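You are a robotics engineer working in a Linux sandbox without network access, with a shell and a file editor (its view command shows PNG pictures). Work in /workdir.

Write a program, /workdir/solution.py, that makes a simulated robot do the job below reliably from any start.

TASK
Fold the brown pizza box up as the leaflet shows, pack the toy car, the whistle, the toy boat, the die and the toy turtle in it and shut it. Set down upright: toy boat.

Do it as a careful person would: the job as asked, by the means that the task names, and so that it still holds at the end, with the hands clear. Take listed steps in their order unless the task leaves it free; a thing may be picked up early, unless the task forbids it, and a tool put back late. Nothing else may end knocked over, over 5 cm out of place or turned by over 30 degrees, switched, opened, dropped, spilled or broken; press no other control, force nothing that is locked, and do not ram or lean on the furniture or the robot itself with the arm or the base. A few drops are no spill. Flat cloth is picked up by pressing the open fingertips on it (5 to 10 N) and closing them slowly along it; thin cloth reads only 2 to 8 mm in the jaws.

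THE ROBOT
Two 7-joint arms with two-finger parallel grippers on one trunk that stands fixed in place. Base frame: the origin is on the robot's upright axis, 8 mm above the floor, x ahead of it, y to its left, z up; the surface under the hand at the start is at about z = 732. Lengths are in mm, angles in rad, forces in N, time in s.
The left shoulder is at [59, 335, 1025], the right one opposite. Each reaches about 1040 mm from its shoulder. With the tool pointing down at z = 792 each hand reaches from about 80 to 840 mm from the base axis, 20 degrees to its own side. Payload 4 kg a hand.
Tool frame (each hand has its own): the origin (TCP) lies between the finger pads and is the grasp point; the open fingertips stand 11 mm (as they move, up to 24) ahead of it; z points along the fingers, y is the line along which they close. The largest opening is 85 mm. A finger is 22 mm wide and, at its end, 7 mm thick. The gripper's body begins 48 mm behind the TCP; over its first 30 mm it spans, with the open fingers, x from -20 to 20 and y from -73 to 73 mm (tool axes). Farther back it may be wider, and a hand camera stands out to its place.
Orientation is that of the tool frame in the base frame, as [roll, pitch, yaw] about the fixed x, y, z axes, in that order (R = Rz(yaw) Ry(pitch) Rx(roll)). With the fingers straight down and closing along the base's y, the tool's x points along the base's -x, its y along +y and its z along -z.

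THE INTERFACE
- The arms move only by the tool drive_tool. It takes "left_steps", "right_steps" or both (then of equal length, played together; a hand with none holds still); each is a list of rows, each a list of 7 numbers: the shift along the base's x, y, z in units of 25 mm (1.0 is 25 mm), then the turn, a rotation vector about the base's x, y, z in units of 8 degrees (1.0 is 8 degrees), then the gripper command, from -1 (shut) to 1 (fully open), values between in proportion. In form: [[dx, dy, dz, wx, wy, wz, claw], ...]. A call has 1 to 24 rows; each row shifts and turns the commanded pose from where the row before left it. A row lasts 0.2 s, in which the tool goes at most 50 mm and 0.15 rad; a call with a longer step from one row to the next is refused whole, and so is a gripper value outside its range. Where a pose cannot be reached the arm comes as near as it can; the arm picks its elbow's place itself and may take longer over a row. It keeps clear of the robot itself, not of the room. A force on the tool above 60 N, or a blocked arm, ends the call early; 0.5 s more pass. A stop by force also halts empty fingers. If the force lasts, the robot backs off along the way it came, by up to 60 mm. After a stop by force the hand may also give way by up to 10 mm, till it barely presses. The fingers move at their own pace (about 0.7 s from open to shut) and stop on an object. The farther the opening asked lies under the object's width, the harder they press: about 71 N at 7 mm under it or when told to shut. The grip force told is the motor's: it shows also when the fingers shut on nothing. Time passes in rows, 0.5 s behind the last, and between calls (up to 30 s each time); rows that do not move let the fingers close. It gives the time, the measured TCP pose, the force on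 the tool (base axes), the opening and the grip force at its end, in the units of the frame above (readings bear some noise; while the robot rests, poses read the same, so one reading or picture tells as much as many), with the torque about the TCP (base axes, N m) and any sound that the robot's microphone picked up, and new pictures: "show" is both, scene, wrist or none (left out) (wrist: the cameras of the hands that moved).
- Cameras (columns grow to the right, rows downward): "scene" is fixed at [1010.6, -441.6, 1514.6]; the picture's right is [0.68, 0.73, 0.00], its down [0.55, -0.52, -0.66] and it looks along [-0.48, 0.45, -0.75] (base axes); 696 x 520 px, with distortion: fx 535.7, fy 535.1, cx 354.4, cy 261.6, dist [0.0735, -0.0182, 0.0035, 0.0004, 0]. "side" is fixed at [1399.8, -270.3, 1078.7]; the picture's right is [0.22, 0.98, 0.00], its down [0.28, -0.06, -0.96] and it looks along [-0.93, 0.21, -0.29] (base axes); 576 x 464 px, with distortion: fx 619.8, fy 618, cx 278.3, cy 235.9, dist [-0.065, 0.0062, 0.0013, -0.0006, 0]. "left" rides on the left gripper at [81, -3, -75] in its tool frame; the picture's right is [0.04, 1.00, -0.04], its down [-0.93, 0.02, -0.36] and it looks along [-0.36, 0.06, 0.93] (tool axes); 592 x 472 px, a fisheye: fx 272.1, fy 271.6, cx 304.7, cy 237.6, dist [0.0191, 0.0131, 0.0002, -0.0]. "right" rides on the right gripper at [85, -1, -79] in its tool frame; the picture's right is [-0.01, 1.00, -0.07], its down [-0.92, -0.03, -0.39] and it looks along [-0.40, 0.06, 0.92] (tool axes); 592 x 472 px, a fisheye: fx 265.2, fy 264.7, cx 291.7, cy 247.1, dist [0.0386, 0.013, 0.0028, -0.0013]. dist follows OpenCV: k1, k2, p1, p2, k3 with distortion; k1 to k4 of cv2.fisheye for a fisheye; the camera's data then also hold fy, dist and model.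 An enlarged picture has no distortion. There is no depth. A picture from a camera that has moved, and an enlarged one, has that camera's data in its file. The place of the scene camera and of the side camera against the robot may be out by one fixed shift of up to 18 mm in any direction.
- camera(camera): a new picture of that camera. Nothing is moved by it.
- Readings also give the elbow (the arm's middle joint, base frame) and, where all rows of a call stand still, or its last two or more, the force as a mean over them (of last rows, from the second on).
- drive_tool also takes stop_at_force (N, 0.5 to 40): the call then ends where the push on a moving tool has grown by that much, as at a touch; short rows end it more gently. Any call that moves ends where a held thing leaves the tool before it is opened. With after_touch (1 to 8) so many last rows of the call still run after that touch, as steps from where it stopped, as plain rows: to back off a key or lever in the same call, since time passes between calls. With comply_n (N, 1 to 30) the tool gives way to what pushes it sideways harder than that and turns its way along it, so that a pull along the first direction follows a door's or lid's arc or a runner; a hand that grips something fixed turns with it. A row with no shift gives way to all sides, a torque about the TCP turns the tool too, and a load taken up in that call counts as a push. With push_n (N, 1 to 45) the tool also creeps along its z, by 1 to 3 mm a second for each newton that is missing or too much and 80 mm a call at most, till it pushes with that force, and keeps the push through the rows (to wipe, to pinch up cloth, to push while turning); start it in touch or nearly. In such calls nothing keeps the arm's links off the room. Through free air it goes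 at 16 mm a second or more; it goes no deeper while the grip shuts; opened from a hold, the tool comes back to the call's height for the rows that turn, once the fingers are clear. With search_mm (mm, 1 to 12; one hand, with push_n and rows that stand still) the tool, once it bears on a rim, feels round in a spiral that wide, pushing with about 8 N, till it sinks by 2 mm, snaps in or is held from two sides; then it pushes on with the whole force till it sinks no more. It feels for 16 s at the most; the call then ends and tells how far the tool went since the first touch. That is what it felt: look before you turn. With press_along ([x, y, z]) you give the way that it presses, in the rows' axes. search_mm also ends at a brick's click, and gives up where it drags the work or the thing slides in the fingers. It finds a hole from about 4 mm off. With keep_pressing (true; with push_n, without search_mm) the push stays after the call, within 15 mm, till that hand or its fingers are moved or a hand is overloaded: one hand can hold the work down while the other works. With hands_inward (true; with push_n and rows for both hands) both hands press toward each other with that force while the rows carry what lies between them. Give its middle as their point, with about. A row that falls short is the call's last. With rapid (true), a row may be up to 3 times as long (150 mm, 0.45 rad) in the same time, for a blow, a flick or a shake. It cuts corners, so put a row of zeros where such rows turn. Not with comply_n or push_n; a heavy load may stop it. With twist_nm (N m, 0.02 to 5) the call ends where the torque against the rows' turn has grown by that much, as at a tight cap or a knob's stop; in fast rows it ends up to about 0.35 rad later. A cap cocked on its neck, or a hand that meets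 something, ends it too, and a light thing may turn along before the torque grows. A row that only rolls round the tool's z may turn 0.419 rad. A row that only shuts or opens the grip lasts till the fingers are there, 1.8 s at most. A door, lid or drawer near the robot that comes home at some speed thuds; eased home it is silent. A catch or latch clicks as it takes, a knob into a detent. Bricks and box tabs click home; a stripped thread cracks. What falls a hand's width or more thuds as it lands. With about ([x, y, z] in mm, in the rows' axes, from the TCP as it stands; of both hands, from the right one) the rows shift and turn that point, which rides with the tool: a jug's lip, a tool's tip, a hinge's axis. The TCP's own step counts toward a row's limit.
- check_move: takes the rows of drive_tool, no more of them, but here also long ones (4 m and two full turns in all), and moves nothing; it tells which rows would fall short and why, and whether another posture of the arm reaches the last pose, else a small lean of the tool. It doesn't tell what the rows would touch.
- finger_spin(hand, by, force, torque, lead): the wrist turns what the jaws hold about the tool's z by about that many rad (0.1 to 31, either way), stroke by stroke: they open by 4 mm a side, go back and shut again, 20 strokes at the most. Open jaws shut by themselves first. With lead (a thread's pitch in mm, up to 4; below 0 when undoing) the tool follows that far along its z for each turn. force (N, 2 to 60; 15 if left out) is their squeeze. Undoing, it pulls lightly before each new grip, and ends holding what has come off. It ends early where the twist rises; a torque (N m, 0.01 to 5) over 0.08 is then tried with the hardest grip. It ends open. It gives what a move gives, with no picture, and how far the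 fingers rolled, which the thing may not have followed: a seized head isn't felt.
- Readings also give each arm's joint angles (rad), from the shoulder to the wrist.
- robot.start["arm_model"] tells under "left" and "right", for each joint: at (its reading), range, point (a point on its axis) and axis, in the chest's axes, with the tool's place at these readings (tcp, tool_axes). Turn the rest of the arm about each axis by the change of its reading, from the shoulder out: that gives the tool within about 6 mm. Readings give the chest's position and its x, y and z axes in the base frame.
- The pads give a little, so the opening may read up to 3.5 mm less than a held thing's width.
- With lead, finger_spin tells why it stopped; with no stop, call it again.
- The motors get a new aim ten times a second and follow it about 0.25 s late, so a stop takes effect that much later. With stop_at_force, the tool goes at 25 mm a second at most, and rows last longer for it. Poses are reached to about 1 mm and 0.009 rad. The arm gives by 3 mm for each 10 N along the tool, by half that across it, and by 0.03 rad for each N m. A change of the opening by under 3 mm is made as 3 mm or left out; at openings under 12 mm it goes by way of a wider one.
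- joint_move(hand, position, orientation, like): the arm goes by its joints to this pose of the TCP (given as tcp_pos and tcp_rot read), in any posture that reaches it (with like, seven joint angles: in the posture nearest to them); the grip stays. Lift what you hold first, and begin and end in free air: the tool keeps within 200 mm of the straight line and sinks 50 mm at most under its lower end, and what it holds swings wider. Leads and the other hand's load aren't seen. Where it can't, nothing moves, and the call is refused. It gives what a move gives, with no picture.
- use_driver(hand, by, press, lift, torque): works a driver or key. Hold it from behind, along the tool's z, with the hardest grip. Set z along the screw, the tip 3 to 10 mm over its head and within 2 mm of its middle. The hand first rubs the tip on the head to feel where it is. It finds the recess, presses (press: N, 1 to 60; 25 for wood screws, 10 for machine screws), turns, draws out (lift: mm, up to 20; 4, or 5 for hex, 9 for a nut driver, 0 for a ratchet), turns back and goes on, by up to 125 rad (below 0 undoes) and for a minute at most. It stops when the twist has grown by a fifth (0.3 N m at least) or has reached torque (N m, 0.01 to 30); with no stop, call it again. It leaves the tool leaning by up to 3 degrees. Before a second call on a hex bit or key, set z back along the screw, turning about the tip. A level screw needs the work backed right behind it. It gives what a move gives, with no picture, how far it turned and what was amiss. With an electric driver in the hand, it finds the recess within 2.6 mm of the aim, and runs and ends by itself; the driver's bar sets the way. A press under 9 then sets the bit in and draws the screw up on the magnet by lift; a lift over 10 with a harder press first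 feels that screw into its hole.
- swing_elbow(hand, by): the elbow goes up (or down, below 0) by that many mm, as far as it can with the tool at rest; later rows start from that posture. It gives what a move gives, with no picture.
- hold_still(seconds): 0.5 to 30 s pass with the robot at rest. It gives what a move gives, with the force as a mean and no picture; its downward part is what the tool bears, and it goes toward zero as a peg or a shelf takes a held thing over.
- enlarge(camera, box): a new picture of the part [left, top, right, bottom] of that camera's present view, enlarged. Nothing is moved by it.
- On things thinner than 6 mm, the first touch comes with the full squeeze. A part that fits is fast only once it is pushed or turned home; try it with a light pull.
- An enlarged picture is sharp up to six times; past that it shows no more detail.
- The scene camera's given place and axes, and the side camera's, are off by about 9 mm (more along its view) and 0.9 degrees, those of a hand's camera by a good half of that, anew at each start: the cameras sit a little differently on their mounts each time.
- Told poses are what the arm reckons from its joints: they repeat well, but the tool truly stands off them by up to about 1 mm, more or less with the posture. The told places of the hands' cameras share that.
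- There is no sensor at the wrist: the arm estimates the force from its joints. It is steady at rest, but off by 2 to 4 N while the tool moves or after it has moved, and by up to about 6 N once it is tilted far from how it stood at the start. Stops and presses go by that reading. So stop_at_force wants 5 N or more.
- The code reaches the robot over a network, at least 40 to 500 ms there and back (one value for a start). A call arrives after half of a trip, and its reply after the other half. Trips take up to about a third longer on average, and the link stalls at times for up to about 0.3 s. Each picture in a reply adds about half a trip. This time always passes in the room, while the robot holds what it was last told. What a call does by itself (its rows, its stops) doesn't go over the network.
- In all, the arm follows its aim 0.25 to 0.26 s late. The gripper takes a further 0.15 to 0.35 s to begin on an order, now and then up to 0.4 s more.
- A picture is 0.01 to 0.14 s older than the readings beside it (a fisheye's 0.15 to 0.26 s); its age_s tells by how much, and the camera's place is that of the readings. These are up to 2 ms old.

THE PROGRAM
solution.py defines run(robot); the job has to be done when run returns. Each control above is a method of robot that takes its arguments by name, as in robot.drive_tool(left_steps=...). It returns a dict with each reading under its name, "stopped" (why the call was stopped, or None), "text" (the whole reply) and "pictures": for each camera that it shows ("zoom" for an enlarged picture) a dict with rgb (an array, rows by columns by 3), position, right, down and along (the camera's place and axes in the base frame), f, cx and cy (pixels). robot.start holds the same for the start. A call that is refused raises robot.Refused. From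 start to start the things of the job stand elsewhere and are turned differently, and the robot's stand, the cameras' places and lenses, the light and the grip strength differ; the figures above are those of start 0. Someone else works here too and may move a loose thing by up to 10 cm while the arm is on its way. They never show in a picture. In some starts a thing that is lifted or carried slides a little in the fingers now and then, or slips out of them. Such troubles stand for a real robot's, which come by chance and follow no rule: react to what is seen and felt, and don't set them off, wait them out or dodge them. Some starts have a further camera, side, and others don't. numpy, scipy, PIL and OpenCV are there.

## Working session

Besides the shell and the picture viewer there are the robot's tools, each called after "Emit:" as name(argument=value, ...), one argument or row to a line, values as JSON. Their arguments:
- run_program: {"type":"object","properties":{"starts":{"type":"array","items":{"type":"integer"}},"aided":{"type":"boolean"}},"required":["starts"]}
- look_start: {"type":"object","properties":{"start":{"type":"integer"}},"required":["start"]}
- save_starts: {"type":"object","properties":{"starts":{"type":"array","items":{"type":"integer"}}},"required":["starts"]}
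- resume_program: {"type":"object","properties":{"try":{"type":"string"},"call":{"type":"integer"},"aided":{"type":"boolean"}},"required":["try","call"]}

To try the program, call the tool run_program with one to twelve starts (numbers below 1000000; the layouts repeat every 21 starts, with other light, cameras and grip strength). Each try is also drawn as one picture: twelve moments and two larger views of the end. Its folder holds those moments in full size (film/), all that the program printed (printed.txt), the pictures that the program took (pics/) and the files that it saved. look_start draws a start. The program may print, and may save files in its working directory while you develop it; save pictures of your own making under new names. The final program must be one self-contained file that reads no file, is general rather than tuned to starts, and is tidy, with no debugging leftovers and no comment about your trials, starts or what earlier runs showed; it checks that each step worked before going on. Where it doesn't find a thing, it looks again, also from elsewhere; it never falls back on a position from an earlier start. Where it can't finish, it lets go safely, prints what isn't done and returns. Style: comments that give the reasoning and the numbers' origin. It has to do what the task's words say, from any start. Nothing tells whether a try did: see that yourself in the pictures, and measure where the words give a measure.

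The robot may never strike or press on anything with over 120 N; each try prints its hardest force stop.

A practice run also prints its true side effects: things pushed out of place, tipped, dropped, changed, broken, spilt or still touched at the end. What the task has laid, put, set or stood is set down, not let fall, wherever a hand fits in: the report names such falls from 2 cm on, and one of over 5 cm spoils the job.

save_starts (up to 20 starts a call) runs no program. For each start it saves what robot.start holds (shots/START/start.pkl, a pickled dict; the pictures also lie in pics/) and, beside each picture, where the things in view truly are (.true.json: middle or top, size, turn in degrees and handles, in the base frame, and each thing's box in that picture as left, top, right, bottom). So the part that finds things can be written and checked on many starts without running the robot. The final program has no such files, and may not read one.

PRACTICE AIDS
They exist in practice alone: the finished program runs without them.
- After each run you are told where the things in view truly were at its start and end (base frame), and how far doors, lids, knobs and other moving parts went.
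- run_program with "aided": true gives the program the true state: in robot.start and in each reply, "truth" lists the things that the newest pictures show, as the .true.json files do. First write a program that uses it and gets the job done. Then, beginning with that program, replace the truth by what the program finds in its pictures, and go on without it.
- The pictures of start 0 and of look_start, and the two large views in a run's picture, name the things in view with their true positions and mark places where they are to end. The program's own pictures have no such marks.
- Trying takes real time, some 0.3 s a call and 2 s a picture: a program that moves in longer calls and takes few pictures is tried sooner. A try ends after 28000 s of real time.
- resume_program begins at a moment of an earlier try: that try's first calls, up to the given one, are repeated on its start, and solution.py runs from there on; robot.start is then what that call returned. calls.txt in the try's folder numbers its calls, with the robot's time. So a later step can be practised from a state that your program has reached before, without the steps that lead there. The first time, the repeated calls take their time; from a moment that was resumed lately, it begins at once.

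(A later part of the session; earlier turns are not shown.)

```bash
cd /workdir && sed -n 360,700p dev/src/e_job.py
```

```text
        self.eyes.look()

    # --- Back wall, flap and wings ------------------------------------------------------

    def along_lid(self, rise):
        return towards(self.box.y, Z, rise)

    def under_lid(self, hand, rise, lean, camera, reach=130, opening=85):
        """The pose that bears the straight lid, risen so far, on one finger under its wing's
        edge. The other finger is then in front of it, ready to pinch."""
        side, out = self.own_side(hand)
        (c, s), (lean_c, lean_s) = cos_sin(rise), cos_sin(lean)
        x = np.interp(lean, (25, 35), (106, 100))
        below = ((110 - x) * lean_c + FINGER) / lean_s
        return (self.box(side * x, HALF + reach * c + 1.5 * s - opening / 2, 1.5 + reach * s - below),
                leaned(upright(camera * out), out, lean), opening)

    def lifting_legs(self, hand, first, lean, camera):
        """Legs that come in beside the lid, go under it where it has risen to the first angle,
        and raise it upright. A low lid is taken farther out, to stay above the toys."""
        out = self.own_side(hand)[1]
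        up = [self.under_lid(hand, rise, lean, camera, np.interp(rise, (30, 70), (160, 130)))
              for rise in np.linspace(first, 92, 10)]
        return [[shifted(up[0], 28 * out + z * Z) for z in (60, 0)], up[:1], up[1:]]

    def hold_front(self, hand, x, leans, cameras):
        """Take hold of the front wall, leaning out of the other hand's way."""
        box, (side, out) = self.box, self.own_side(hand)

        def route(lean, camera):
            axes = leaned(upright(camera * out), out, lean)
            return [[(box(side * x, FRONT, z), axes, 36)] for z in (80, 10 + lean / 2)]

        _, down = self.start(hand, route, leans, cameras)
        self.arms.follow(hand, down, step=20)
        self.pinch(hand, 7, 12, 'the front wall')
        self.holds[hand] = 'front', []

    def work_place(self):
        """Where to stand the box for the rest: near where it is and clear of the toys, far enough
        out for the arms to work on the lid, and near enough to reach the front wall."""
        box = self.box
        toys = np.array([toy.foot for toy in self.eyes.toys.values()])
        best = 590 - abs(box.origin[1] + 80) / 5

        def cost(place):
            gaps = np.linalg.norm(np.maximum(0, abs(toys - place)[:, :2] - 83), axis=1)
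            return (abs(place[0] - best) + abs(place[1] - box.origin[1] + 10) / 2
                    + 5 * np.maximum(0, 55 - gaps).sum())

        return min((vec(best + x, box.origin[1] + y, box.origin[2])
                    for x in range(-60, 11, 10) for y in (0, -10, -20, -30)), key=cost)

    def turn_round(self):
        """Lift the box by its front wall and turn its lid towards the robot: the arms do not
        reach over a lid that stands on the far side. It turns clockwise, away from the leaflet,
        with the lid tipped up to clear the toys. Returns the way that sets it down."""
        box, place = self.box, self.work_place()
        spin = (90 - box.yaw + 270) % 360 - 270

        def route(first_pitch, swerve):
            grip = box(-40, FRONT, 22), leaned(upright(-box.x), -box.x, 25), 36

            def at(part, lift):
                middle = box.origin + (place - box.origin) * part - swerve * np.sin(np.pi * part) * (X + Y / 2)
                return self.carried(grip, middle + 32 * lift * Z, box.yaw + spin * part,
                                    lift * (first_pitch + (8 - first_pitch) * part), -HALF)

            return [[shifted(grip, 60 * Z)], [grip],
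                    [at(0, 0.3), at(0, 0.7)] + [at(part, 1) for part in np.linspace(0, 1, 3 + int(abs(spin) / 7))],
                    [at(1, lift) for lift in (0.7, 0.4, 0.2, 0.1, 0)]]

        _, down, around, set_down = self.start('right', route, (8, 3), (0, 40, 80, 120, 160), crowded=True)
        self.arms.follow('right', down, step=20)
        self.pinch('right', 7, 12, 'the front wall')
        self.arms.follow('right', around, step=20, carrying=True)
        self.holds['right'] = 'front', set_down[-1:]
        self.eyes.box = Box(place, 90, dict(box.folds, back=25))
        return set_down

    def fold_flap(self, hand, set_down=None):
        """Raise the lid, which folds the back wall; then pinch the flap and twist it over. The
        lid is lowered meanwhile, so that the wrist need not turn so far."""
        arms, box, (side, out) = self.arms, self.box, self.own_side(hand)

        def route(lean, lowest, camera):
            def on_flap(rise, fold, opening=0):
                along = self.along_lid(rise + fold)
                return (box(side * 25, HALF, 1.5) + (WALL + LID) * self.along_lid(rise) + 15 * along,
                        coming_from(towards(along, out, 20), camera * out), opening)

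            legs = self.lifting_legs(hand, 25 if set_down else 30, lean, camera)
            axes = legs[1][0][1]
            onto = ([self.under_lid(hand, 90, lean, camera, opening=gap) for gap in (70, 55, 40, 30, 20)]
                    + [(box(side * x, HALF - 8.5, z), axes, 20) for x, z in ((90, 160), (62, 188), (48, 206))]
                    + [shifted(on_flap(90, 0, gap), -box.y * (gap - 3) / 2) for gap in (20, 12, 6)])
            free = on_flap(50, 70, 50)
            return legs + [onto, [on_flap(90, 0)],
                           [on_flap(90 + (lowest - 90) * part, 125 * part) for part in np.linspace(0.07, 1, 14)],
                           [on_flap(lowest + (50 - lowest) * part ** 2, 125 - 55 * part) for part in np.linspace(0.2, 1, 6)]
                           + [free, free, shifted(free, -50 * free[1][:, 2])]]

        beside, under, up, onto, grip, twist, away = self.start(hand, route, (38, 31, 25), (40, 30, 20), (-1, 1))
        arms.follow(hand, beside[1:])
        arms.follow(hand, under, step=10)
        if set_down:
            arms.follow(OTHER[hand], set_down, carrying=True)
        arms.follow(hand, up, step=15)
        arms.follow(hand, onto + grip, step=12)
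        self.pinch(hand, 1, 6, 'the flap')
        arms.follow(hand, twist, step=15)
        arms.wait(10)
        arms.follow(hand, away, step=20)
        self.eyes.look({'back': 42, 'flap': 72})

    def twist_wing(self, hand):
        """Raise the lid, pinch a wing and twist it in. The finger inside stops it near 120
        degrees, which leaves it about half folded."""
        arms, box, (side, out) = self.arms, self.box, self.own_side(hand)

        def route(lean, lowest, camera):
            def on_wing(rise, fold, opening=0):
                along = towards(out, self.along_lid(rise + 90), fold)
                return (box(side * WING, HALF, 1.5) + 122 * self.along_lid(rise) + 19 * along,
                        coming_from(towards(self.along_lid(rise), along, 45), camera * along), opening)

            free = on_wing(52, 58, 30)
            return self.lifting_legs(hand, min(32, box.folds['back'] - 8), lean, camera) + [
                [shifted(on_wing(90, 0, gap), -box.y * (gap - 3) / 2) for gap in (85, 70, 55, 40, 30, 20, 12, 6)],
                [on_wing(90, 0)],
                [on_wing(90 + (lowest - 90) * part, 118 * part) for part in np.linspace(0.07, 1, 14)],
                [on_wing(lowest + (52 - lowest) * part, 118 - 60 * part) for part in np.linspace(0.15, 1, 7)]
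                + [free, free, shifted(free, -55 * free[1][:, 2])]]

        beside, under, up, onto, grip, twist, away = self.start(hand, route, (35, 25), (60, 45), (-1, 1))
        for way, step in ((beside[1:], 40), (under, 10), (up, 15), (onto + grip, 12)):
            arms.follow(hand, way, step)
        self.pinch(hand, 1, 6, 'a wing')
        arms.follow(hand, twist, step=15)
        arms.follow(hand, away, step=20)
        self.eyes.look({'back': 48, ('wing', side): 58})

    def pinch_wing(self, hand, top):
        """Raise the lid on one finger and squeeze the half folded wing nearly flat on it with the
        other. Only a wing that then rests square goes inside the side when the lid shuts."""
        box, (side, out) = self.box, self.own_side(hand)

        def route(last_lean, camera):
            def fork(rise, fold):
                (c, s), (rise_c, rise_s) = cos_sin(fold), cos_sin(rise)
                x = np.interp(fold, (50, 120), (60, 54))
                behind = box(side * x, HALF + 2 + 190 * rise_c, (WALL + LID) * rise_s - 36)
                span = out * (WING + 24 * c + 1.5 * s - x) + box.y * (1.5 * c - 24 * s - 2)
                way = side * unit(np.cross(Z, span))
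                axes = leaned(upright(camera * way), way, np.interp(fold, (50, 165), (rise / 6 - 3, last_lean)))
                return behind + span / 2 + FINGER * camera * axes[:, 0], axes, np.linalg.norm(span)

            up = [fork(rise, 50) for rise in np.linspace(min(40, box.folds['back'] - 4), 90, 8)]
            up = [shifted(up[0], 50 * out + 40 * Z), shifted(up[0], 40 * out)] + up
            squeeze = [fork(90, fold) for fold in np.linspace(60, top, 9)]
            return [up, squeeze, [opened(pose, pose[2] + 4) for pose in (up + squeeze)[::-1]]]

        up, squeeze, away = self.start(hand, route, (35, 25), (1, -1))
        self.arms.follow(hand, up[1:], step=15)
        self.arms.follow(hand, squeeze, step=5)
        self.arms.wait(5)
        self.arms.follow(hand, away, step=20)
        self.eyes.look({('wing', side): 88})

    def fold_lid(self):
        self.park('left')
        self.fold_flap('left', self.turn_round())
        self.twist_wing('left')
        self.pinch_wing('left', 167)
        self.hold_front('left', 50, (25, 15, 35), (1, -1))
        self.let_go('right')
        self.twist_wing('right')
        self.pinch_wing('right', 167)
        self.let_go('left')
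        self.eyes.look()

    # --- Packing ------------------------------------------------------------------------

    def grasps(self, hand, toy):
        """Routes that take a toy, the most upright first, each with how awkward it is. The hand
        leans about the line it closes along, so the pads stay flat on the toy; where that does not
        bring a far toy within reach, it is taken by its ends, or with a little lean to the side.
        Only holds with which the toy can also be set down in the box are given."""
        home = unit((self.arms.chains[hand].shoulder - toy.foot) * (1, 1, 0))
        things = self.things(toy.name)
        choices = itertools.product((0, 10, -10, 20, -20, 28, -28, 36, -36, 44, -44), (1, 0), (0, 7, 14), (1, -1))
        for cost, lean, across, sideways, camera in sorted(
                (abs(c[0]) + 2 * (toy.size[c[1]] - toy.size[1]) + 3 * c[2], *c) for c in choices):
            closing = turn(Z, toy.yaw)[:, across]
            closing = closing * np.sign(closing @ home)
            along = np.cross(Z, closing)
            axes = leaned(leaned(upright(camera * along), along, lean), closing, sideways)
            width = toy.size[across]
            height = 3 + FINGER * abs(axes[2, 0]) + (width / 2 + 14) * abs(axes[2, 1])
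            grip = toy.foot + height * Z + 9 * axes[:, 2] * (1, 1, 0), axes, width + 18
            above = shifted(grip, 35 * Z - 35 * axes[:, 2])
            if self.arms.fits(hand, [above, grip], things) and any(self.settings(hand, toy, grip, width)):
                yield cost, [[above], [shifted(grip, -18 * axes[:, 2]), grip],
                             [opened(pose, width) for pose in (shifted(grip, 12 * Z), above)]]

    def places(self, toy):
        """Free places for a toy in the box, as (foot, turn from how it stands now). Long toys go
        in the corners and the die between them. The corners lie 12 mm inside the wings and the
        back wall, and 15 mm behind the flap, which is bent inwards as it goes in."""
        box = self.box

        def half_extent(thing, spin=0):
            return (abs(turn(Z, thing.yaw + spin - box.yaw)) @ thing.size)[:2] / 2

        others = [(box.local(other.foot)[:2], half_extent(other))
                  for other in self.eyes.toys.values() if other is not toy]
        spins = [wrapped(box.yaw + quarter - toy.yaw) for quarter in (0, 90, 180, 270)]
        cells = ([(0, 0), (0, 1), (0, -1), (1, 0), (-1, 0), (0.5, 0), (-0.5, 0)] if toy.name == 'die'
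                 else list(itertools.product((1, -1), (1, -1))))
        for reach, spin in itertools.product(((64, 61), (54, 61), (64, 53), (44, 61)), sorted(spins, key=abs)):
            half = half_extent(toy, spin)
            for cell in cells:
                place = vec(0, 7) + cell * (reach - half)
                if all((abs(place - at) - half - extent).max() > 5 for at, extent in others):
                    yield box(*place, CARD), spin

    def settings(self, hand, toy, grip, width):
        """Routes that set a held toy down in the box, as level as it stood on the table."""
        things = self.things(toy.name)
        for foot, spin in self.places(toy):
            about = turn(Z, spin)
            there = foot + 0.5 * Z + about @ (grip[0] - toy.foot), about @ grip[1], width
            free = opened(there, width + 9)
            if self.arms.fits(hand, [shifted(free, 62 * Z), free], things):
                yield [[shifted(there, 62 * Z)], [shifted(there, 12 * Z)], [there], [free, shifted(free, 62 * Z)]]

    def pack_toy(self, name):
        arms, eyes = self.arms, self.eyes
        toy = eyes.toys[name]
        hand = min(HANDS[::-1], key=lambda h: next(self.grasps(h, toy), [np.inf])[0])
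        self.park(OTHER[hand])
        log('   plan grasp', name[-4:], hand, next(self.grasps(hand, toy), [np.inf])[0], 'score 20 cpu 0')  #DEV
        _, down, up = arms.prepare(hand, (legs for _, legs in self.grasps(hand, toy)), self.things(name),
                                   touching=False)
        eyes.find_toys(hand)
        arms.follow(hand, down, step=15)
        self.pinch(hand, 8, 58, 'the ' + name)
        grip, width = (arms.tip(hand), arms.pose(hand)[1]), arms.opening(hand)
        arms.follow(hand, up, step=20, carrying=True)
        _, low, there, away = arms.prepare(hand, self.settings(hand, toy, grip, width), self.things(name),
                                           touching=False, carrying=True)
        arms.follow(hand, low, step=20, carrying=True)
        arms.follow(hand, there, step=4, carrying=True)
        arms.grip(hand, away[0][2])
        arms.follow(hand, away[1:], step=20)
        about = there[0][1] @ grip[1].T
        eyes.toys[name] = Toy(name, there[0][0] - about @ (grip[0] - toy.foot),
                              toy.yaw + np.degrees(np.arctan2(about[1, 0], about[0, 0])))
        eyes.find_toys(hand)

    def pack(self):
        for name in TOYS:
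            self.pack_toy(name)

    # --- Shutting -----------------------------------------------------------------------

    def back_up(self, hand):
        """Stand the open fingers behind the back wall: the push on the flap would slide the box."""
        box = self.box

        def route(lean, camera):
            axes = leaned(upright(camera * box.y), box.y, lean)
            down = (self.own_side(hand)[0] * 110, 170, 110), (0, 150, 70), (0, 112, 20)
            return [[(box(*tip), axes, 70) for tip in down], [(box(0, 93, 20), axes, 70)]]

        down, against = self.start(hand, route, (15, 22), (1, -1))
        self.arms.follow(hand, down[1:])
        self.arms.follow(hand, against, step=6)

    def shut_lid(self):
        """Swing the lid over and tuck its flap in.

        The left hand holds the front wall by its end till the right one has the lid between a
        finger on its top and a finger on the flap: under one finger alone, the box shoots off.
        The flap rests some 20 degrees open and would land on the front wall, so that second
        finger bends it inwards while it goes in.
        """
        arms, hand = self.arms, 'right'
        self.park(hand)
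        self.hold_front('left', 52, (40, 34), (1, -1))
        self.eyes.look()
        box, (side, out) = self.box, self.own_side(hand)

        def on_lid(x, slope, reach, above=1.5):
            c, s = cos_sin(slope)
            return box(side * x, HALF - reach * c + above * s, 1.5 + WALL + reach * s + above * c)

        def route(lean, camera):
            def astride(slope, flap, opening=None):
                c, s = cos_sin(flap)
                top = on_lid(10, slope, 92)
                span = on_lid(10, slope, LID + 20 * c + 1.5 * s, 1.5 * c - 20 * s) - top
                opening = np.linalg.norm(span) if opening is None else opening
                axes = coming_from(towards(np.cross(unit(span), box.x), out, 20), camera * out)
                return top + unit(span) * opening / 2 - FINGER * camera * axes[:, 0], axes, opening

            pusher = leaned(upright(camera * out), out, lean)
            up = [(box(side * 70, HALF + 135 * c + 9, 1.5 + 135 * s - 20 * c), pusher, 0)
                  for c, s in map(cos_sin, np.linspace(28, 90, 7))]
            over = [(on_lid(70, slope, 92, 10), pusher, 0) for slope in np.linspace(80, 25, 7)]
            return [[shifted(up[0], 50 * out + 40 * Z), shifted(up[0], 40 * out)] + up + over[:3],
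                    over[3:] + [astride(30, 0, 0), astride(30, 0, 84), astride(30, 60, 84), astride(30, 74)],
                    [astride(slope, 74) for slope in (24, 18)],
                    [astride(18, flap) for flap in (80, 90, 100, 112)] + [astride(slope, 112) for slope in (15, 12, 9)],
                    [astride(slope, flap, 82) for slope, flap in ((9, 50), (6, 20), (0, 0), (-1.5, -3))]]

        up, over, lower, tuck, press = self.start(hand, route, (45, 35), (-1, 1), crowded=True)
        arms.follow(hand, up[1:], step=15)
        arms.follow(hand, over, step=7)
        self.let_go('left')
        arms.follow(hand, lower, step=6)
        box.folds.update(back=90, lid=72)
        self.back_up('left')
        arms.follow(hand, tuck, step=3)
        arms.follow(hand, press, step=3)
        arms.shift(hand, 60 * Z, step=20)
        arms.shift('left', 20 * box.y, step=10)
        arms.shift('left', 70 * Z)
        box.folds.update(back=88, lid=92, flap=86)
        for hand in HANDS:
            self.park(hand)
        self.eyes.look()


def run(robot):
    job = Job(robot)
    for step in (job.survey, job.fold_sides_and_ears, job.fold_front, job.fold_lid, job.pack, job.shut_lid):
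        step()
```

```bash
cd /workdir && cat dev/debug.py mk.sh show.sh && cat dev/lib3.py | head -80 && ls runs && ls runs/033_start2 | head -100
```

```text
# ======================= DEV ONLY =======================
import builtins, sys, pickle, traceback, time
np.set_printoptions(precision=1, suppress=True, linewidth=200)
def log(*a):
    with open('log.txt','a') as f: builtins.print(*a,file=f)
TRUE={'front wall':'front','wall top':'rim','inner wall':'inner','back wall':'back','lid':'lid','lid flap':'flap'}
for _w,_s in (('right',1),('left',-1)):
    for _n in ('side','front ear','back ear','lid wing'): TRUE[_w+' '+_n]=(_n.replace('lid ',''),_s)
def short(k): return k[:2] if isinstance(k,str) else ''.join(w[0] for w in k[0].split())+'+-'[k[1]<0]
def truth(r):
    t=r.get('truth') or []
    if isinstance(t,dict): t=t['things']
    return {x['name'].replace('brown pizza box ',''):x for x in t}
def angles(r):
    T=truth(r); b=T.get('brown pizza box')
    return (f"box{[round(v) for v in b['centre']]} {b['yaw']:.0f} t{b['tilt']} " if b else '')+' '.join(f"{short(k)}={T[n]['now']:.0f}" for n,k in TRUE.items() if n in T and abs(T[n]['now'])>0.6)
def caller():
    f=sys._getframe(2)
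    names=[]
    while f:
        if isinstance(f.f_locals.get('self'),Job) and not f.f_code.co_name.startswith(('start','<','attempt')): names.append(f.f_code.co_name)
        f=f.f_back
    return '<'.join(names[:2])
_take=Arms.take
def take(s,reply):
    _take(s,reply)
    extra=[l for l in reply['text'].split('\n') if l and not l.startswith(('left_','right_','chest','clock','left joints','right joints','truth','stops so far','hardest press'))]
    if extra: log('   !',' | '.join(extra)[:260])
Arms.take=take
_play=Arms.play
def play(s,hand,rows,*a,**k):
    try: return _play(s,hand,rows,*a,**k)
    finally:
        B=JOB.eyes.box
        if B is not None: log(f"  [{s.robot.n}] {caller()}",hand[0],B.local(s.tip(hand)),'err',(s.tip(hand)-s.pose(hand)[0])@B.axes,'F',s.force(hand)@B.axes,'oF',(s.force(OTHER[hand])@B.axes).round(),'g',s.opening(hand),s.joints(hand) if s.robot.fake else angles(s.reading))
        if any(n in caller() for n in SNAP): zoom(JOB.eyes)
Arms.play=play
_prepare=Arms.prepare
def parts(s,hand,q,rows,things):
    ch=s.chains[hand]; oth=s.balls(OTHER[hand]); W={}
    def put(n,v,i):
        if v<W.get(n,(20,))[0]: W[n]=(round(v),i)
    for i,(p,R,g) in enumerate(rows):
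        if q is None:
            re_=np.linalg.norm(p-WRIST*R[:,2]-ch.shoulder); b=p+HAND_BALLS[:,:3]@R.T
            put('far',735-re_,i); put('near',re_-243,i); d=s.leaflet.distance(b)-HAND_BALLS[:,3]; put('leaf%d'%d.argmin(),d.min(),i)
            if things: put('fing',2.5*things.distance(p+finger_points(g)@R.T).min(),i); d=things.distance(b)-HAND_BALLS[:,3]; d[:2]=99; put('ball%d'%d.argmin(),2.5*d.min(),i)
        else:
            q,m=ch.step(q,p,R); b=ch.balls(q); j=np.minimum(q-ch.limits[:,0],ch.limits[:,1]-q).argmin()+1; put('j%d'%j,m,i)
            if m<-30: break
            d=np.linalg.norm(b[:,None]-oth,axis=2)-RADII-RADII[:,None]; put('oth%d/%d'%np.unravel_index(d.argmin(),d.shape),d.min(),i)
            d=s.leaflet.distance(b)-RADII; put('leaf%d'%d.argmin(),d.min(),i); put('elb',(b[-1,2]-1050)/4,i)
    return min([v[0] for v in W.values()]+[20]),' '.join(f'{n}={v[0]}@{v[1]}' for n,v in sorted(W.items(),key=lambda x:x[1])[:3])+f' /{len(rows)}'
def why(s,hand,routes,things,touching=True,carrying=False):
    ch=s.chains[hand]; q=s.joints(hand); sw=[[]]+list(filter(None,(ch.swing(q,j) for j in (0,.4,-.4,.8,-.8)))); out=[]
    for i,legs in enumerate(routes):
        first,*rest=itertools.chain(*legs); work=rows_along(first,[first]+rest,60 if touching else 15,.25); m,t=parts(s,hand,None,work,None if touching else things)
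        if m<-20: out.append((m,f'why {i} work {t}')); continue
        best=(-999,'')
        for rows,_,_ in s.travels(hand,first,things):
            m2,t2=parts(s,hand,None,rows,things); m3,t3=max(parts(s,hand,([q]+w)[-1],rows+work,None) for w in sw)
            out.append((min(m,m2,m3)-(100 if 'j7=-' in t3 else 0)+m3/1000,f'why {i} work {t} travel {t2} arm {t3}'))
    for m,t in sorted(out,reverse=True)[:2]: log('      ',t)
def prepare(s,hand,routes,*a,**k):
    t=time.process_time(); routes,copy=itertools.tee(routes)
    try: r=_prepare(s,hand,routes,*a,**k)
    except Failed as e:
        log('   plan FAILED',caller(),hand,e)
        if 'clear way' in str(e): why(s,hand,list(copy),*a,**k)
        raise
    log('   plan',caller(),hand,'score %.0f rank %d rows %d swing %d'%s.score,'cpu %.1f'%(time.process_time()-t)); return r
Arms.prepare=prepare
class Counted:
    def __init__(s,r): s.r=r; s.n=0; s.start=r.start; s.Refused=r.Refused; s.fake=type(r).__name__=='Fake'
    def __getattr__(s,name):
        f=getattr(s.r,name)
        def g(**k): s.n+=1; return f(**k)
        return g
def zoom(E,P=None,size=290):
    c=E.scene; P=E.box(0,60,30) if P is None else P; d=P-c['position']; z=d@c['along']
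    u,v=c['cx']+c['f']*(d@c['right'])/z,c['cy']+c['f']*(d@c['down'])/z; r=size*c['f']/z; H,W=c['shape']
    return E.robot.enlarge(camera='scene',box=[int(max(0,u-r)),int(max(0,v-r*.85)),int(min(W,u+r)),int(min(H,v+r*.85))])
class TrueEyes:
    def __init__(s,robot,arms):
        s.robot,s.arms=robot,arms; s.box=None; s.toys={}; s.shots=[]
    def shoot(s,cams,tag):
        T={}; s.arms.wait(0.5); pics={}
        for c in cams:
            r=zoom(s) if c=='scene' else s.robot.camera(camera=c)
            T.update(truth(r))
            if not s.robot.fake:
                p=dict(list(r['pictures'].values())[0]); p['png']=cv2.imencode('.png',p.pop('rgb'))[1]; pics[c]=p
        if not s.robot.fake:
            pickle.dump(dict(tag=tag,pics=pics,truth=T,reading={k:v for k,v in s.arms.reading.items() if k not in('pictures','truth')},origin=s.box.origin,yaw=s.box.yaw,folds=s.box.folds),open(f'look{s.robot.n:03d}.pkl','wb'))
        return T
    def first_look(s):
        T=truth(s.robot.start); c=dict(s.robot.start['pictures']['scene']); c['shape']=c.pop('rgb').shape[:2]; s.scene=c
        b=T['brown pizza box']; s.box=Box([*b['centre'][:2],b['foot_top_z'][0]],b['yaw'])
        key=min(LAYOUTS,key=lambda k:np.hypot(k[0]-b['centre'][0],k[1]-b['centre'][1])); L=dict(LAYOUTS[key]); L.update(T)
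        l=L['box leaflet']; s.leaflet=leaflet_block(vec(*l['centre'][:2],s.box.origin[2])-96*turn(Z,l['yaw'])[:,1],l['yaw'])
        for n in TOYS: s.toys[n]=Toy(n,vec(*L[n]['centre'][:2],s.box.origin[2]),L[n]['yaw'])
    def keep_view(s,hand): s.shoot([hand],'view')
    def calibrate(s,table=None):
        if table and not s.robot.fake: log('table',round(table,1),'true',s.box.origin[2]); s.box.origin[2]=table
    def look(s,expect={}):
        s.box.folds.update(expect); T=s.shoot(['left','right','scene'],'look')
        if s.robot.fake: return
        b=T['brown pizza box']; folds=dict(s.box.folds); folds.update({k:T[n]['now'] for n,k in TRUE.items() if n in T})
        s.box=Box([*b['centre'][:2],s.box.origin[2]],b['yaw'],folds); log('LOOK',s.robot.n,'%.0fs'%s.arms.reading['clock'],angles({'truth':list(T.values())})); save_state()
    def find_toys(s,hand=None):
        T=s.shoot([hand or 'scene'],'toys')
        if s.robot.fake: return
        for n in TOYS:
            if n in T:
                t=T[n]; foot=vec(*t['centre'][:2],s.box.origin[2]); foot[2]+=CARD*(abs(s.box.local(foot)).max()<80); s.toys[n]=Toy(n,foot,t['yaw'])
        log('TOYS',s.robot.n,' '.join(f"{n[-4:]}{s.box.local(s.toys[n].foot)[:2].round()} {T[n]['yaw']:.0f} t{T[n]['tilt']}" for n in TOYS if n in T)); save_state()
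def save_state():
    E=JOB.eyes; d={k:v for k,v in vars(E).items() if k not in('robot','arms','box','toys','views')}
    pickle.dump(dict(eyes=d,box=(E.box.origin,E.box.yaw,E.box.folds),toys={n:(t.foot,t.yaw) for n,t in E.toys.items()},told=JOB.arms.told,model=MODEL),open(f'state{JOB.arms.robot.n:03d}.pkl','wb'))
SNAP=()
_init=Job.__init__
def init(s,robot):
    global JOB; JOB=s; _init(s,robot)
Job.__init__=init
def resumed(robot):
    st=pickle.loads(STATE); robot.start['arm_model']=st['model']; robot.n=STATE_N
    global MODEL; MODEL=st['model']
    J=Job(robot); vars(J.eyes).update(st['eyes']); J.eyes.box=Box(*st['box']); J.eyes.toys={n:Toy(n,*v) for n,v in st['toys'].items()}
    J.arms.told=st['told']; J.arms.leaflet=Blocks([J.eyes.leaflet]); return J
main=run
def run(robot):
    global MODEL; MODEL=robot.start.get('arm_model'); robot=Counted(robot)
    try: main(robot)
    except Failed as e:
        if robot.fake: raise
        log('STUCK',e,' > '.join(f'{f.name}:{f.lineno}' for f in traceback.extract_tb(e.__traceback__))); zoom(JOB.eyes)
#!/bin/bash
# mk.sh [-]: dev build = src + debug + main (stdin text with '-').  env: EYES=true uses the truth; STATE=runs/x/stateNNN.pkl embeds a resume state
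[ "$1" = "-" ] && cat > dev/main.py
cat dev/src/*.py dev/debug.py dev/layouts_const.py > solution.py
[ "$EYES" = true ] && echo "Eyes=TrueEyes" >> solution.py
[ -n "$STATE" ] && python3 -c "import sys;f=sys.argv[1];print('STATE=',open(f,'rb').read());print('STATE_N=',int(f[-7:-4]))" $STATE >> solution.py
cat dev/main.py >> solution.py
#!/bin/bash
# show.sh [cols] [scale] [pattern]: print the last run and tile its pictures
rm -f v/m1.png; d=$(ls -d runs/* | sort -V | tail -1); echo $d; cut -c1-220 $(find $d -name log.txt); tail -1 $d/calls.txt
python3 tools_montage.py v/m1.png ${1:-3} ${2:-0.7} $(ls $d/pics/*${3:-zoom}.png) 2>/dev/null
import re, numpy as np, json, pickle, cv2
from scipy.spatial.transform import Rotation as Rot
def rpy(r): return Rot.from_euler('xyz', r).as_matrix()
def unit(v): v=np.asarray(v,float); return v/np.linalg.norm(v)
def rot(axis,deg): return Rot.from_rotvec(unit(axis)*np.radians(deg)).as_matrix()
def V(*a): return np.array(a,float)
X,Y,Z=np.eye(3)
DOWN=np.diag([-1.,1,-1])
HANDS=('left','right')
np.set_printoptions(precision=1,suppress=True,linewidth=200)
def tiplen(w): return 24.1-56.9+np.sqrt(57.15**2-(w/2-5.3)**2)
def split(R):
    z=R[:,2]; ax=np.cross(-Z,z); s=np.linalg.norm(ax)
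    t=ax/s*np.arctan2(s,-z[2]) if s>1e-9 else np.zeros(3)
    Q=Rot.from_rotvec(-t).as_matrix()@R@DOWN.T
    return t,np.degrees(np.arctan2(Q[1,0],Q[0,0]))
def join(t,psi): return Rot.from_rotvec(t).as_matrix()@rot(Z,psi)@DOWN
def aim(back,cam):
    z=-unit(back); x=unit(cam-z*(cam@z)); return np.stack([x,np.cross(z,x),z],1)
class Chain:
    def __init__(s,model,chest_p,chest_R):
        s.q0=np.array(model['at']); s.lim=np.array(model['range'])
        C=np.array(chest_R).T; o=np.array(chest_p)
        s.P=np.array(model['point'])@C.T+o; s.W=np.array(model['axis'])@C.T; s.W/=np.linalg.norm(s.W,axis=1)[:,None]
        s.tcp=C@model['tcp']+o; s.R0=C@np.array(model['tool_axes']).T
        s.K=[np.cross(np.eye(3),w) for w in s.W]; s.K2=[k@k for k in s.K]
    def fk(s,q):
        R=np.eye(3); t=np.zeros(3); P=np.empty((7,3)); W=np.empty((7,3))
        for i,d in enumerate(q-s.q0):
            P[i]=R@s.P[i]+t; W[i]=R@s.W[i]
            R=R@(np.eye(3)+np.sin(d)*s.K[i]+(1-np.cos(d))*s.K2[i]); t=P[i]-R@s.P[i]
        return R@s.tcp+t,R@s.R0,P,W
    def jac(s,q):
        p,R,P,W=s.fk(q); return p,R,P,np.vstack([np.cross(W,p-P).T/1000,W.T])
    def swivel(s,q):
        P=s.fk(q)[2]; u=unit(P[5]-P[1]); e=P[3]-P[1]; up=unit(Z-u*u[2]); return np.degrees(np.arctan2(e@np.cross(up,u),e@up))
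    def step(s,q,p1,R1):
        for it in range(4):
            p,R,P,J=s.jac(q); e=np.r_[(p1-p)/1000,Rot.from_matrix(R1@R.T).as_rotvec()]
            q=q+J.T@np.linalg.solve(J@J.T+1e-4*np.eye(6),e)
        return q,(-1 if np.linalg.norm(e[:3])>0.02 else min((q-s.lim[:,0]).min(),(s.lim[:,1]-q).min()))
    def swung(s,q,j3):
        p,R=s.fk(q)[:2]; out=[q]
        for _ in range(80):
            if abs(q[2]-j3)<0.03: break
            q=q.copy(); q[2]+=np.clip(2*(j3-q[2]),-0.3,0.3); q,m=s.step(q,p,R)
            if m<0.03: return None
            if abs(q-out[-1]).max()>0.35: out.append(q)
        return out[1:]+([] if q is out[-1] else [q])
    def balls(s,q):
        p,R,P,W=s.fk(q)
        return np.vstack([p+HAND[:,:3]@R.T,ARM[:,:3]@P[[1,3,5]]])
HAND=V((0,40,-55,32),(0,-40,-55,32),(0,0,-95,46),(0,0,-145,48),(0,0,-195,48),(0,0,-250,55),(-50,0,-135,36),(85,0,-85,28),(55,25,-150,28),(55,-25,-150,28))
ARM=V((0,0,1,62),(0,.2,.8,52),(0,.4,.6,48),(0,.6,.4,50),(0,.8,.2,55),(0,1,0,72),(.25,.75,0,60),(.5,.5,0,55))
RADII=np.r_[HAND[:,3],ARM[:,3]]
class Plate:
    def __init__(s,centre,axes,half): s.c,s.ax,s.half=centre,axes,half
    def dist(s,P): return np.linalg.norm(np.maximum(0,abs((P-s.c)@s.ax)-s.half),axis=1)
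def true_leaflet(t): return Plate(np.array(t['centre']),rot(Z,t['yaw'])@rot(X,54),V(210,164,0))
class Stuck(Exception): pass
def orient(cam,lean=None,deg=0):
    """camera toward horizontal dir cam; hand's body leaned toward horizontal dir lean"""
    psi=np.degrees(np.arctan2(-cam[1],-cam[0]))
    R=rot(Z,psi)@DOWN
    return rot(np.cross(Z,lean),deg)@R if deg else R
class Arms:
    def __init__(s, robot):
        s.r=robot; s.last=robot.start
        s.p={h:s.pos(h) for h in HANDS}; s.R={h:s.rot(h) for h in HANDS}
        s.g={h:min(85.,max(0,s.last[h+'_opening'])) for h in HANDS}
        s.chain={h:Chain(MODEL[h],s.last['chest position'],s.last['chest axes']) for h in HANDS}
    def q(s,h): return np.array(s.last[h+'_joint angles'])
    def rehearse(s,h,q,path,floor):
        o='left' if h=='right' else 'right'; other=s.chain[o].balls(s.q(o)); worst=V(999,999,999,999)
        for k,(p,R,_) in enumerate(path):
            q,m=s.chain[h].step(q,p,R); mine=s.chain[h].balls(q)
            worst=np.minimum(worst,(m*100,(np.linalg.norm(mine[:,None]-other,axis=2)-RADII-RADII[:,None]).min(),(s.leaflet.dist(mine)-RADII).min(),(mine[-3,2]-1050)/4))
            if worst.min()<floor: break
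        s.why=(k,len(path),q)
        return worst
003_start0
004_start0
005_start4
006_start4
007_start4
008_start4
009_start4
010_start4
011_start4
012_start4
013_start4
014_start4
015_start4
015_start7
016_start4
017_start4
018_start0
019_start4
020_start4
021_start4
022_start4
023_start4
024_start4
025_start4
026_start4
027_start6
028_start6
029_start6
030_start6
031_start6
032_start2
033_start2
calls.txt
film
film.png
log.txt
look007.pkl
look010.pkl
look019.pkl
look027.pkl
look039.pkl
look041.pkl
look051.pkl
look065.pkl
look083.pkl
look103.pkl
look114.pkl
look136.pkl
look158.pkl
look171.pkl
look181.pkl
look201.pkl
look211.pkl
look217.pkl
look222.pkl
look232.pkl
look236.pkl
look246.pkl
look251.pkl
look261.pkl
look266.pkl
look277.pkl
look282.pkl
look292.pkl
look300.pkl
look326.pkl
pics
printed.txt
solution.py
state027.pkl
state039.pkl
state041.pkl
state051.pkl
state065.pkl
state083.pkl
state103.pkl
state114.pkl
state136.pkl
state158.pkl
state171.pkl
state181.pkl
state201.pkl
state211.pkl
state217.pkl
state222.pkl
state232.pkl
state236.pkl
state246.pkl
state251.pkl
state261.pkl
state266.pkl
state277.pkl
state282.pkl
state292.pkl
state300.pkl
state326.pkl
```

```bash
cd /workdir && grep -E "LOOK|TOYS|table|!|plan room|STUCK" runs/033_start2/log.txt | cut -c1-220; sed -n '/^def project/,/^def /p' dev/lib3.py; cat dev/layouts_const.py | cut -c1-600 | head -5; cat dev/fake.py
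```

```text
   ! stopped in row 7 (right hand): the force on the tool changed by as much as was asked; the commanded pose now lies on the row's line, as far along as the tool got
table 736.8 true 737.0
LOOK 27 41s box[554, -70, 739] 99 t0 
LOOK 39 70s box[554, -69, 739] 99 t0 s-=86 fe-=-11 be-=-11
TOYS 41  car[219.  82.] -165 t0 stle[205. 241.] 132 t0 boat[194. -96.] 17 t0 die[174. 182.] -146 t0 rtle[ 204. -170.] -110 t0
   plan room [0 0 0] score 20 cpu 0
LOOK 51 80s box[554, -69, 739] 99 t0 s-=86 fe-=-11 be-=-11
LOOK 65 114s box[556, -71, 739] 99 t0 s+=84 fe+=-5 be+=-5 s-=86 fe-=-11 be-=-11
LOOK 83 142s box[555, -69, 739] 99 t0 s+=79 fe+=81 s-=86 fe-=-11 be-=-11
LOOK 103 173s box[555, -71, 739] 99 t0 s+=79 fe+=81 be+=89 s-=86 fe-=82 be-=89
LOOK 114 190s box[553, -70, 739] 99 t0 s+=90 fe+=80 be+=89 s-=86 fe-=82 be-=89
   ! heard: click, click
LOOK 136 228s box[553, -71, 739] 99 t0 fr=89 ri=81 in=98 s+=90 fe+=90 be+=89 s-=88 fe-=90
LOOK 158 283s box[588, -81, 739] 90 t0 fr=90 ri=81 in=100 fl=67 s+=90 fe+=90 w+=2 s-=89 fe-=90
LOOK 171 308s box[588, -81, 739] 90 t0 fr=90 ri=81 in=100 fl=67 s+=90 fe+=90 w+=58 s-=89 fe-=90
LOOK 181 334s box[588, -81, 739] 90 t0 fr=90 ri=81 in=100 fl=67 s+=90 fe+=90 w+=87 s-=89 fe-=90
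LOOK 201 375s box[587, -81, 739] 90 t0 fr=90 ri=81 in=100 fl=67 s+=90 fe+=90 be+=89 fe-=90 w-=58
LOOK 211 402s box[587, -81, 739] 90 t0 fr=90 ri=80 in=100 fl=67 s+=90 fe+=90 be+=89 fe-=90 w-=92
LOOK 217 406s box[587, -81, 739] 90 t0 fr=89 ri=81 in=98 fl=67 s+=90 fe+=90 fe-=90 w-=92
TOYS 222  car[216. 148.] -165 t0 stle[177. 303.] 132 t0 boat[219. -31.] 17 t0 die[155. 240.] -146 t0 rtle[ 240. -103.] -110 t0
TOYS 232  car[50. 43.] -180 t0 stle[177. 303.] 132 t0 boat[219. -31.] 17 t0 die[155. 240.] -146 t0 rtle[ 240. -103.] -110 t0
TOYS 236  car[50. 43.] -180 t0 stle[177. 303.] 132 t0 boat[219. -31.] 17 t0 die[155. 240.] -146 t0 rtle[ 240. -103.] -110 t0
TOYS 246  car[50. 43.] -180 t0 stle[ 42. -29.] 179 t0 boat[219. -31.] 17 t0 die[155. 240.] -146 t0 rtle[ 240. -103.] -110 t0
TOYS 251  car[50. 43.] -180 t0 stle[ 42. -29.] 179 t0 boat[219. -31.] 17 t0 die[155. 240.] -146 t0 rtle[ 240. -103.] -110 t0
TOYS 261  car[50. 43.] -180 t0 stle[ 42. -29.] 179 t0 boat[-39.  44.] 1 t0 die[155. 240.] -146 t0 rtle[ 240. -103.] -110 t0
TOYS 266  car[50. 43.] -180 t0 stle[ 42. -29.] 179 t0 boat[-39.  44.] 1 t0 die[155. 240.] -146 t0 rtle[ 240. -103.] -110 t0
TOYS 277  car[50. 43.] -180 t0 stle[ 42. -29.] 179 t0 boat[-39.  44.] 1 t0 die[-1.  8.] -90 t0 rtle[ 240. -103.] -110 t0
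TOYS 282  car[50. 43.] -180 t0 stle[ 42. -29.] 179 t0 boat[-39.  44.] 1 t0 die[-1.  8.] -90 t0 rtle[ 240. -103.] -110 t0
TOYS 292  car[50. 43.] -180 t0 stle[ 42. -29.] 179 t0 boat[-39.  44.] 1 t0 die[-1.  8.] -90 t0 rtle[-39. -31.] 0 t0
LOOK 300 547s box[586, -80, 739] 90 t0 fr=90 ri=80 in=100 ba=41 s+=90 fe+=90 be+=89 s-=89 fe-=90
LOOK 326 607s box[591, -81, 739] 92 t0 ba=87 li=94 s-=89 fe-=90 be-=89 w-=92
def project(c,P):
    P=np.asarray(P,float).reshape(-1,3)-c['position']
    q=np.stack([P@c['right'],P@c['down'],P@c['along']],1); m=c.get('model')
    if m=='fisheye':
        r=np.hypot(q[:,0],q[:,1])+1e-9; th=np.arctan2(r,q[:,2]); k=c['dist']
        d=th*(1+k[0]*th**2+k[1]*th**4+k[2]*th**6+k[3]*th**8); x,y=q[:,0]/r*d,q[:,1]/r*d
    else:
        x,y=q[:,0]/q[:,2],q[:,1]/q[:,2]
        if m=='radial':
            k1,k2,p1,p2,k3=c['dist']; r2=x*x+y*y; f=1+k1*r2+k2*r2**2+k3*r2**3
            x,y=x*f+2*p1*x*y+p2*(r2+2*x*x),y*f+p1*(r2+2*y*y)+2*p2*x*y
    return np.stack([c['f']*x+c['cx'],c.get('fy',c['f'])*y+c['cy']],1)
CAMS={}
def snap(robot,P,size=150,cam='scene'):
LAYOUTS={(591.0, -122.0): {'toy car': {'centre': [408.0, 23.0], 'yaw': -171.0}, 'whistle': {'centre': [519.0, 70.0], 'yaw': 77.0}, 'toy boat': {'centre': [868.0, 29.0], 'yaw': -173.0}, 'die': {'centre': [858.0, 90.0], 'yaw': -82.0}, 'toy turtle': {'centre': [662.0, 74.0], 'yaw': 25.0}, 'box leaflet': {'centre': [669.0, 223.0], 'yaw': -2.0}}, (538.0, -72.0): {'toy car': {'centre': [664.0, 43.0], 'yaw': 165.0}, 'whistle': {'centre': [367.0, 55.0], 'yaw': 166.0}, 'toy boat': {'centre': [355.0, 112.0], 'yaw': -177.0}, 'die': {'centre': [607.0, 76.0], 'yaw': 44.0}, 'toy turtle': {'centre': [847.0, 
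"""kinematic stand-in: python3 dev/fake.py [-v] starts...  runs solution.py without physics"""
import sys,pickle,runpy,os,traceback,copy,numpy as np
from scipy.spatial.transform import Rotation as Rot
sys.path.insert(0,'/workdir/dev')
import lib3
class Fake:
    class Refused(Exception): pass
    def __init__(s,i):
        import json
        s.start=pickle.load(open(f'/workdir/shots/{i}/start.pkl','rb')); T={}
        for j,c in [(j,c) for j in ((i+21)%42,i) for c in ('scene','side','left','right')]:
            f=f'/workdir/shots/{j}/pics/000_{c}.true.json'
            if os.path.exists(f): T.update({t['name']:t for t in json.load(open(f))['things']})
        T.setdefault('box leaflet',dict(name='box leaflet',centre=[600,165,870],yaw=0))
        s.start['truth']=list(T.values()); s.d=dict(s.start); s.calls=0
        s.ch={h:lib3.Chain(s.start['arm_model'][h],s.d['chest position'],s.d['chest axes']) for h in lib3.HANDS}
    def reply(s,t,text=''):
        s.calls+=1; s.d.update(clock=s.d['clock']+t+0.3,text=text,stopped=None); return dict(s.d)
    def drive_tool(s,left_steps=None,right_steps=None,**kw):
        text=''
        for h,rows in (('left',left_steps),('right',right_steps)):
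            if not rows: continue
            n=len(rows); assert n<=24
            p=np.array(s.d[h+'_tcp_pos']); R=lib3.rpy(s.d[h+'_tcp_rot']); q=np.array(s.d[h+'_joint angles'])
            for r in np.array(rows):
                assert np.linalg.norm(r[:3])<=2.0001 and np.linalg.norm(r[3:6])*np.radians(8)<=0.1501,r
                p=p+25*r[:3]; R=Rot.from_rotvec(r[3:6]*np.radians(8)).as_matrix()@R
                q,m=s.ch[h].step(q,p,R)
                if m<0: text='out of reach'
            s.d.update({h+'_tcp_pos':p.tolist(),h+'_tcp_rot':Rot.from_matrix(R).as_euler('xyz').tolist(),h+'_joint angles':q.tolist(),h+'_opening':(r[6]+1)*42.5})
        for h in lib3.HANDS: s.d[h+'_contact_force']=[0,0,30]
        r=s.reply(0.2*n+0.5,text)
        if 'stop_at_force' in kw: r['stopped']='force'
        return r
    def joint_move(s,hand,position,orientation,like):
        s.d[hand+'_joint angles']=like; return s.reply(0.7)
    def hold_still(s,seconds): return s.reply(seconds)
    def camera(s,camera): return s.reply(0)
    def enlarge(s,camera,box): return s.reply(0)
def one(i):
    os.makedirs(f'/tmp/fake{i}',exist_ok=True); os.chdir(f'/tmp/fake{i}'); open('log.txt','w').close(); r=Fake(i); err='ok'
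    try:
        ns={}; exec(compile(open('/workdir/solution.py').read(),'solution.py','exec'),ns)
        def pinch(self,hand,lo,hi,what):
            w=self.arms.opening(hand)-20; self.arms.grip(hand,0)
            if hi>30: self.arms.reading[hand+'_opening']=w
        ns['Job'].pinch=pinch; ns['run'](r)
    except Exception as e:
        tb=traceback.extract_tb(e.__traceback__); err=repr(e)+' '+' > '.join(f'{f.name}:{f.lineno}' for f in tb[3:] if f.name not in('prepare','start','play'))
    L=[l.strip() for l in open('log.txt') if 'plan' in l]
    import re
    low=[' '.join(l.split()[1:5]).replace(' score','') for l in L if 'FAILED' in l or float(re.search(r'score (\S+)',l).group(1))<9]
    cpu=sum(float(l.split()[-1]) for l in L if 'cpu' in l)
    return f"{i} {r.d['clock']:.0f}s {r.calls} calls cpu {cpu:.0f} {err} | {'; '.join(low)}"+''.join('\n    '+l.strip() for l in open('log.txt').readlines()[-3:] if l.strip().startswith('why'))+('\n'+'\n'.join(L) if '-v' in sys.argv else '')
if __name__=='__main__':
    from multiprocessing import Pool
    S=[int(a) for a in sys.argv[1:] if a[0]!='-'] or range(21)
    with Pool(2) as p:
        for t in p.imap(one,S): print(t,flush=True)
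```

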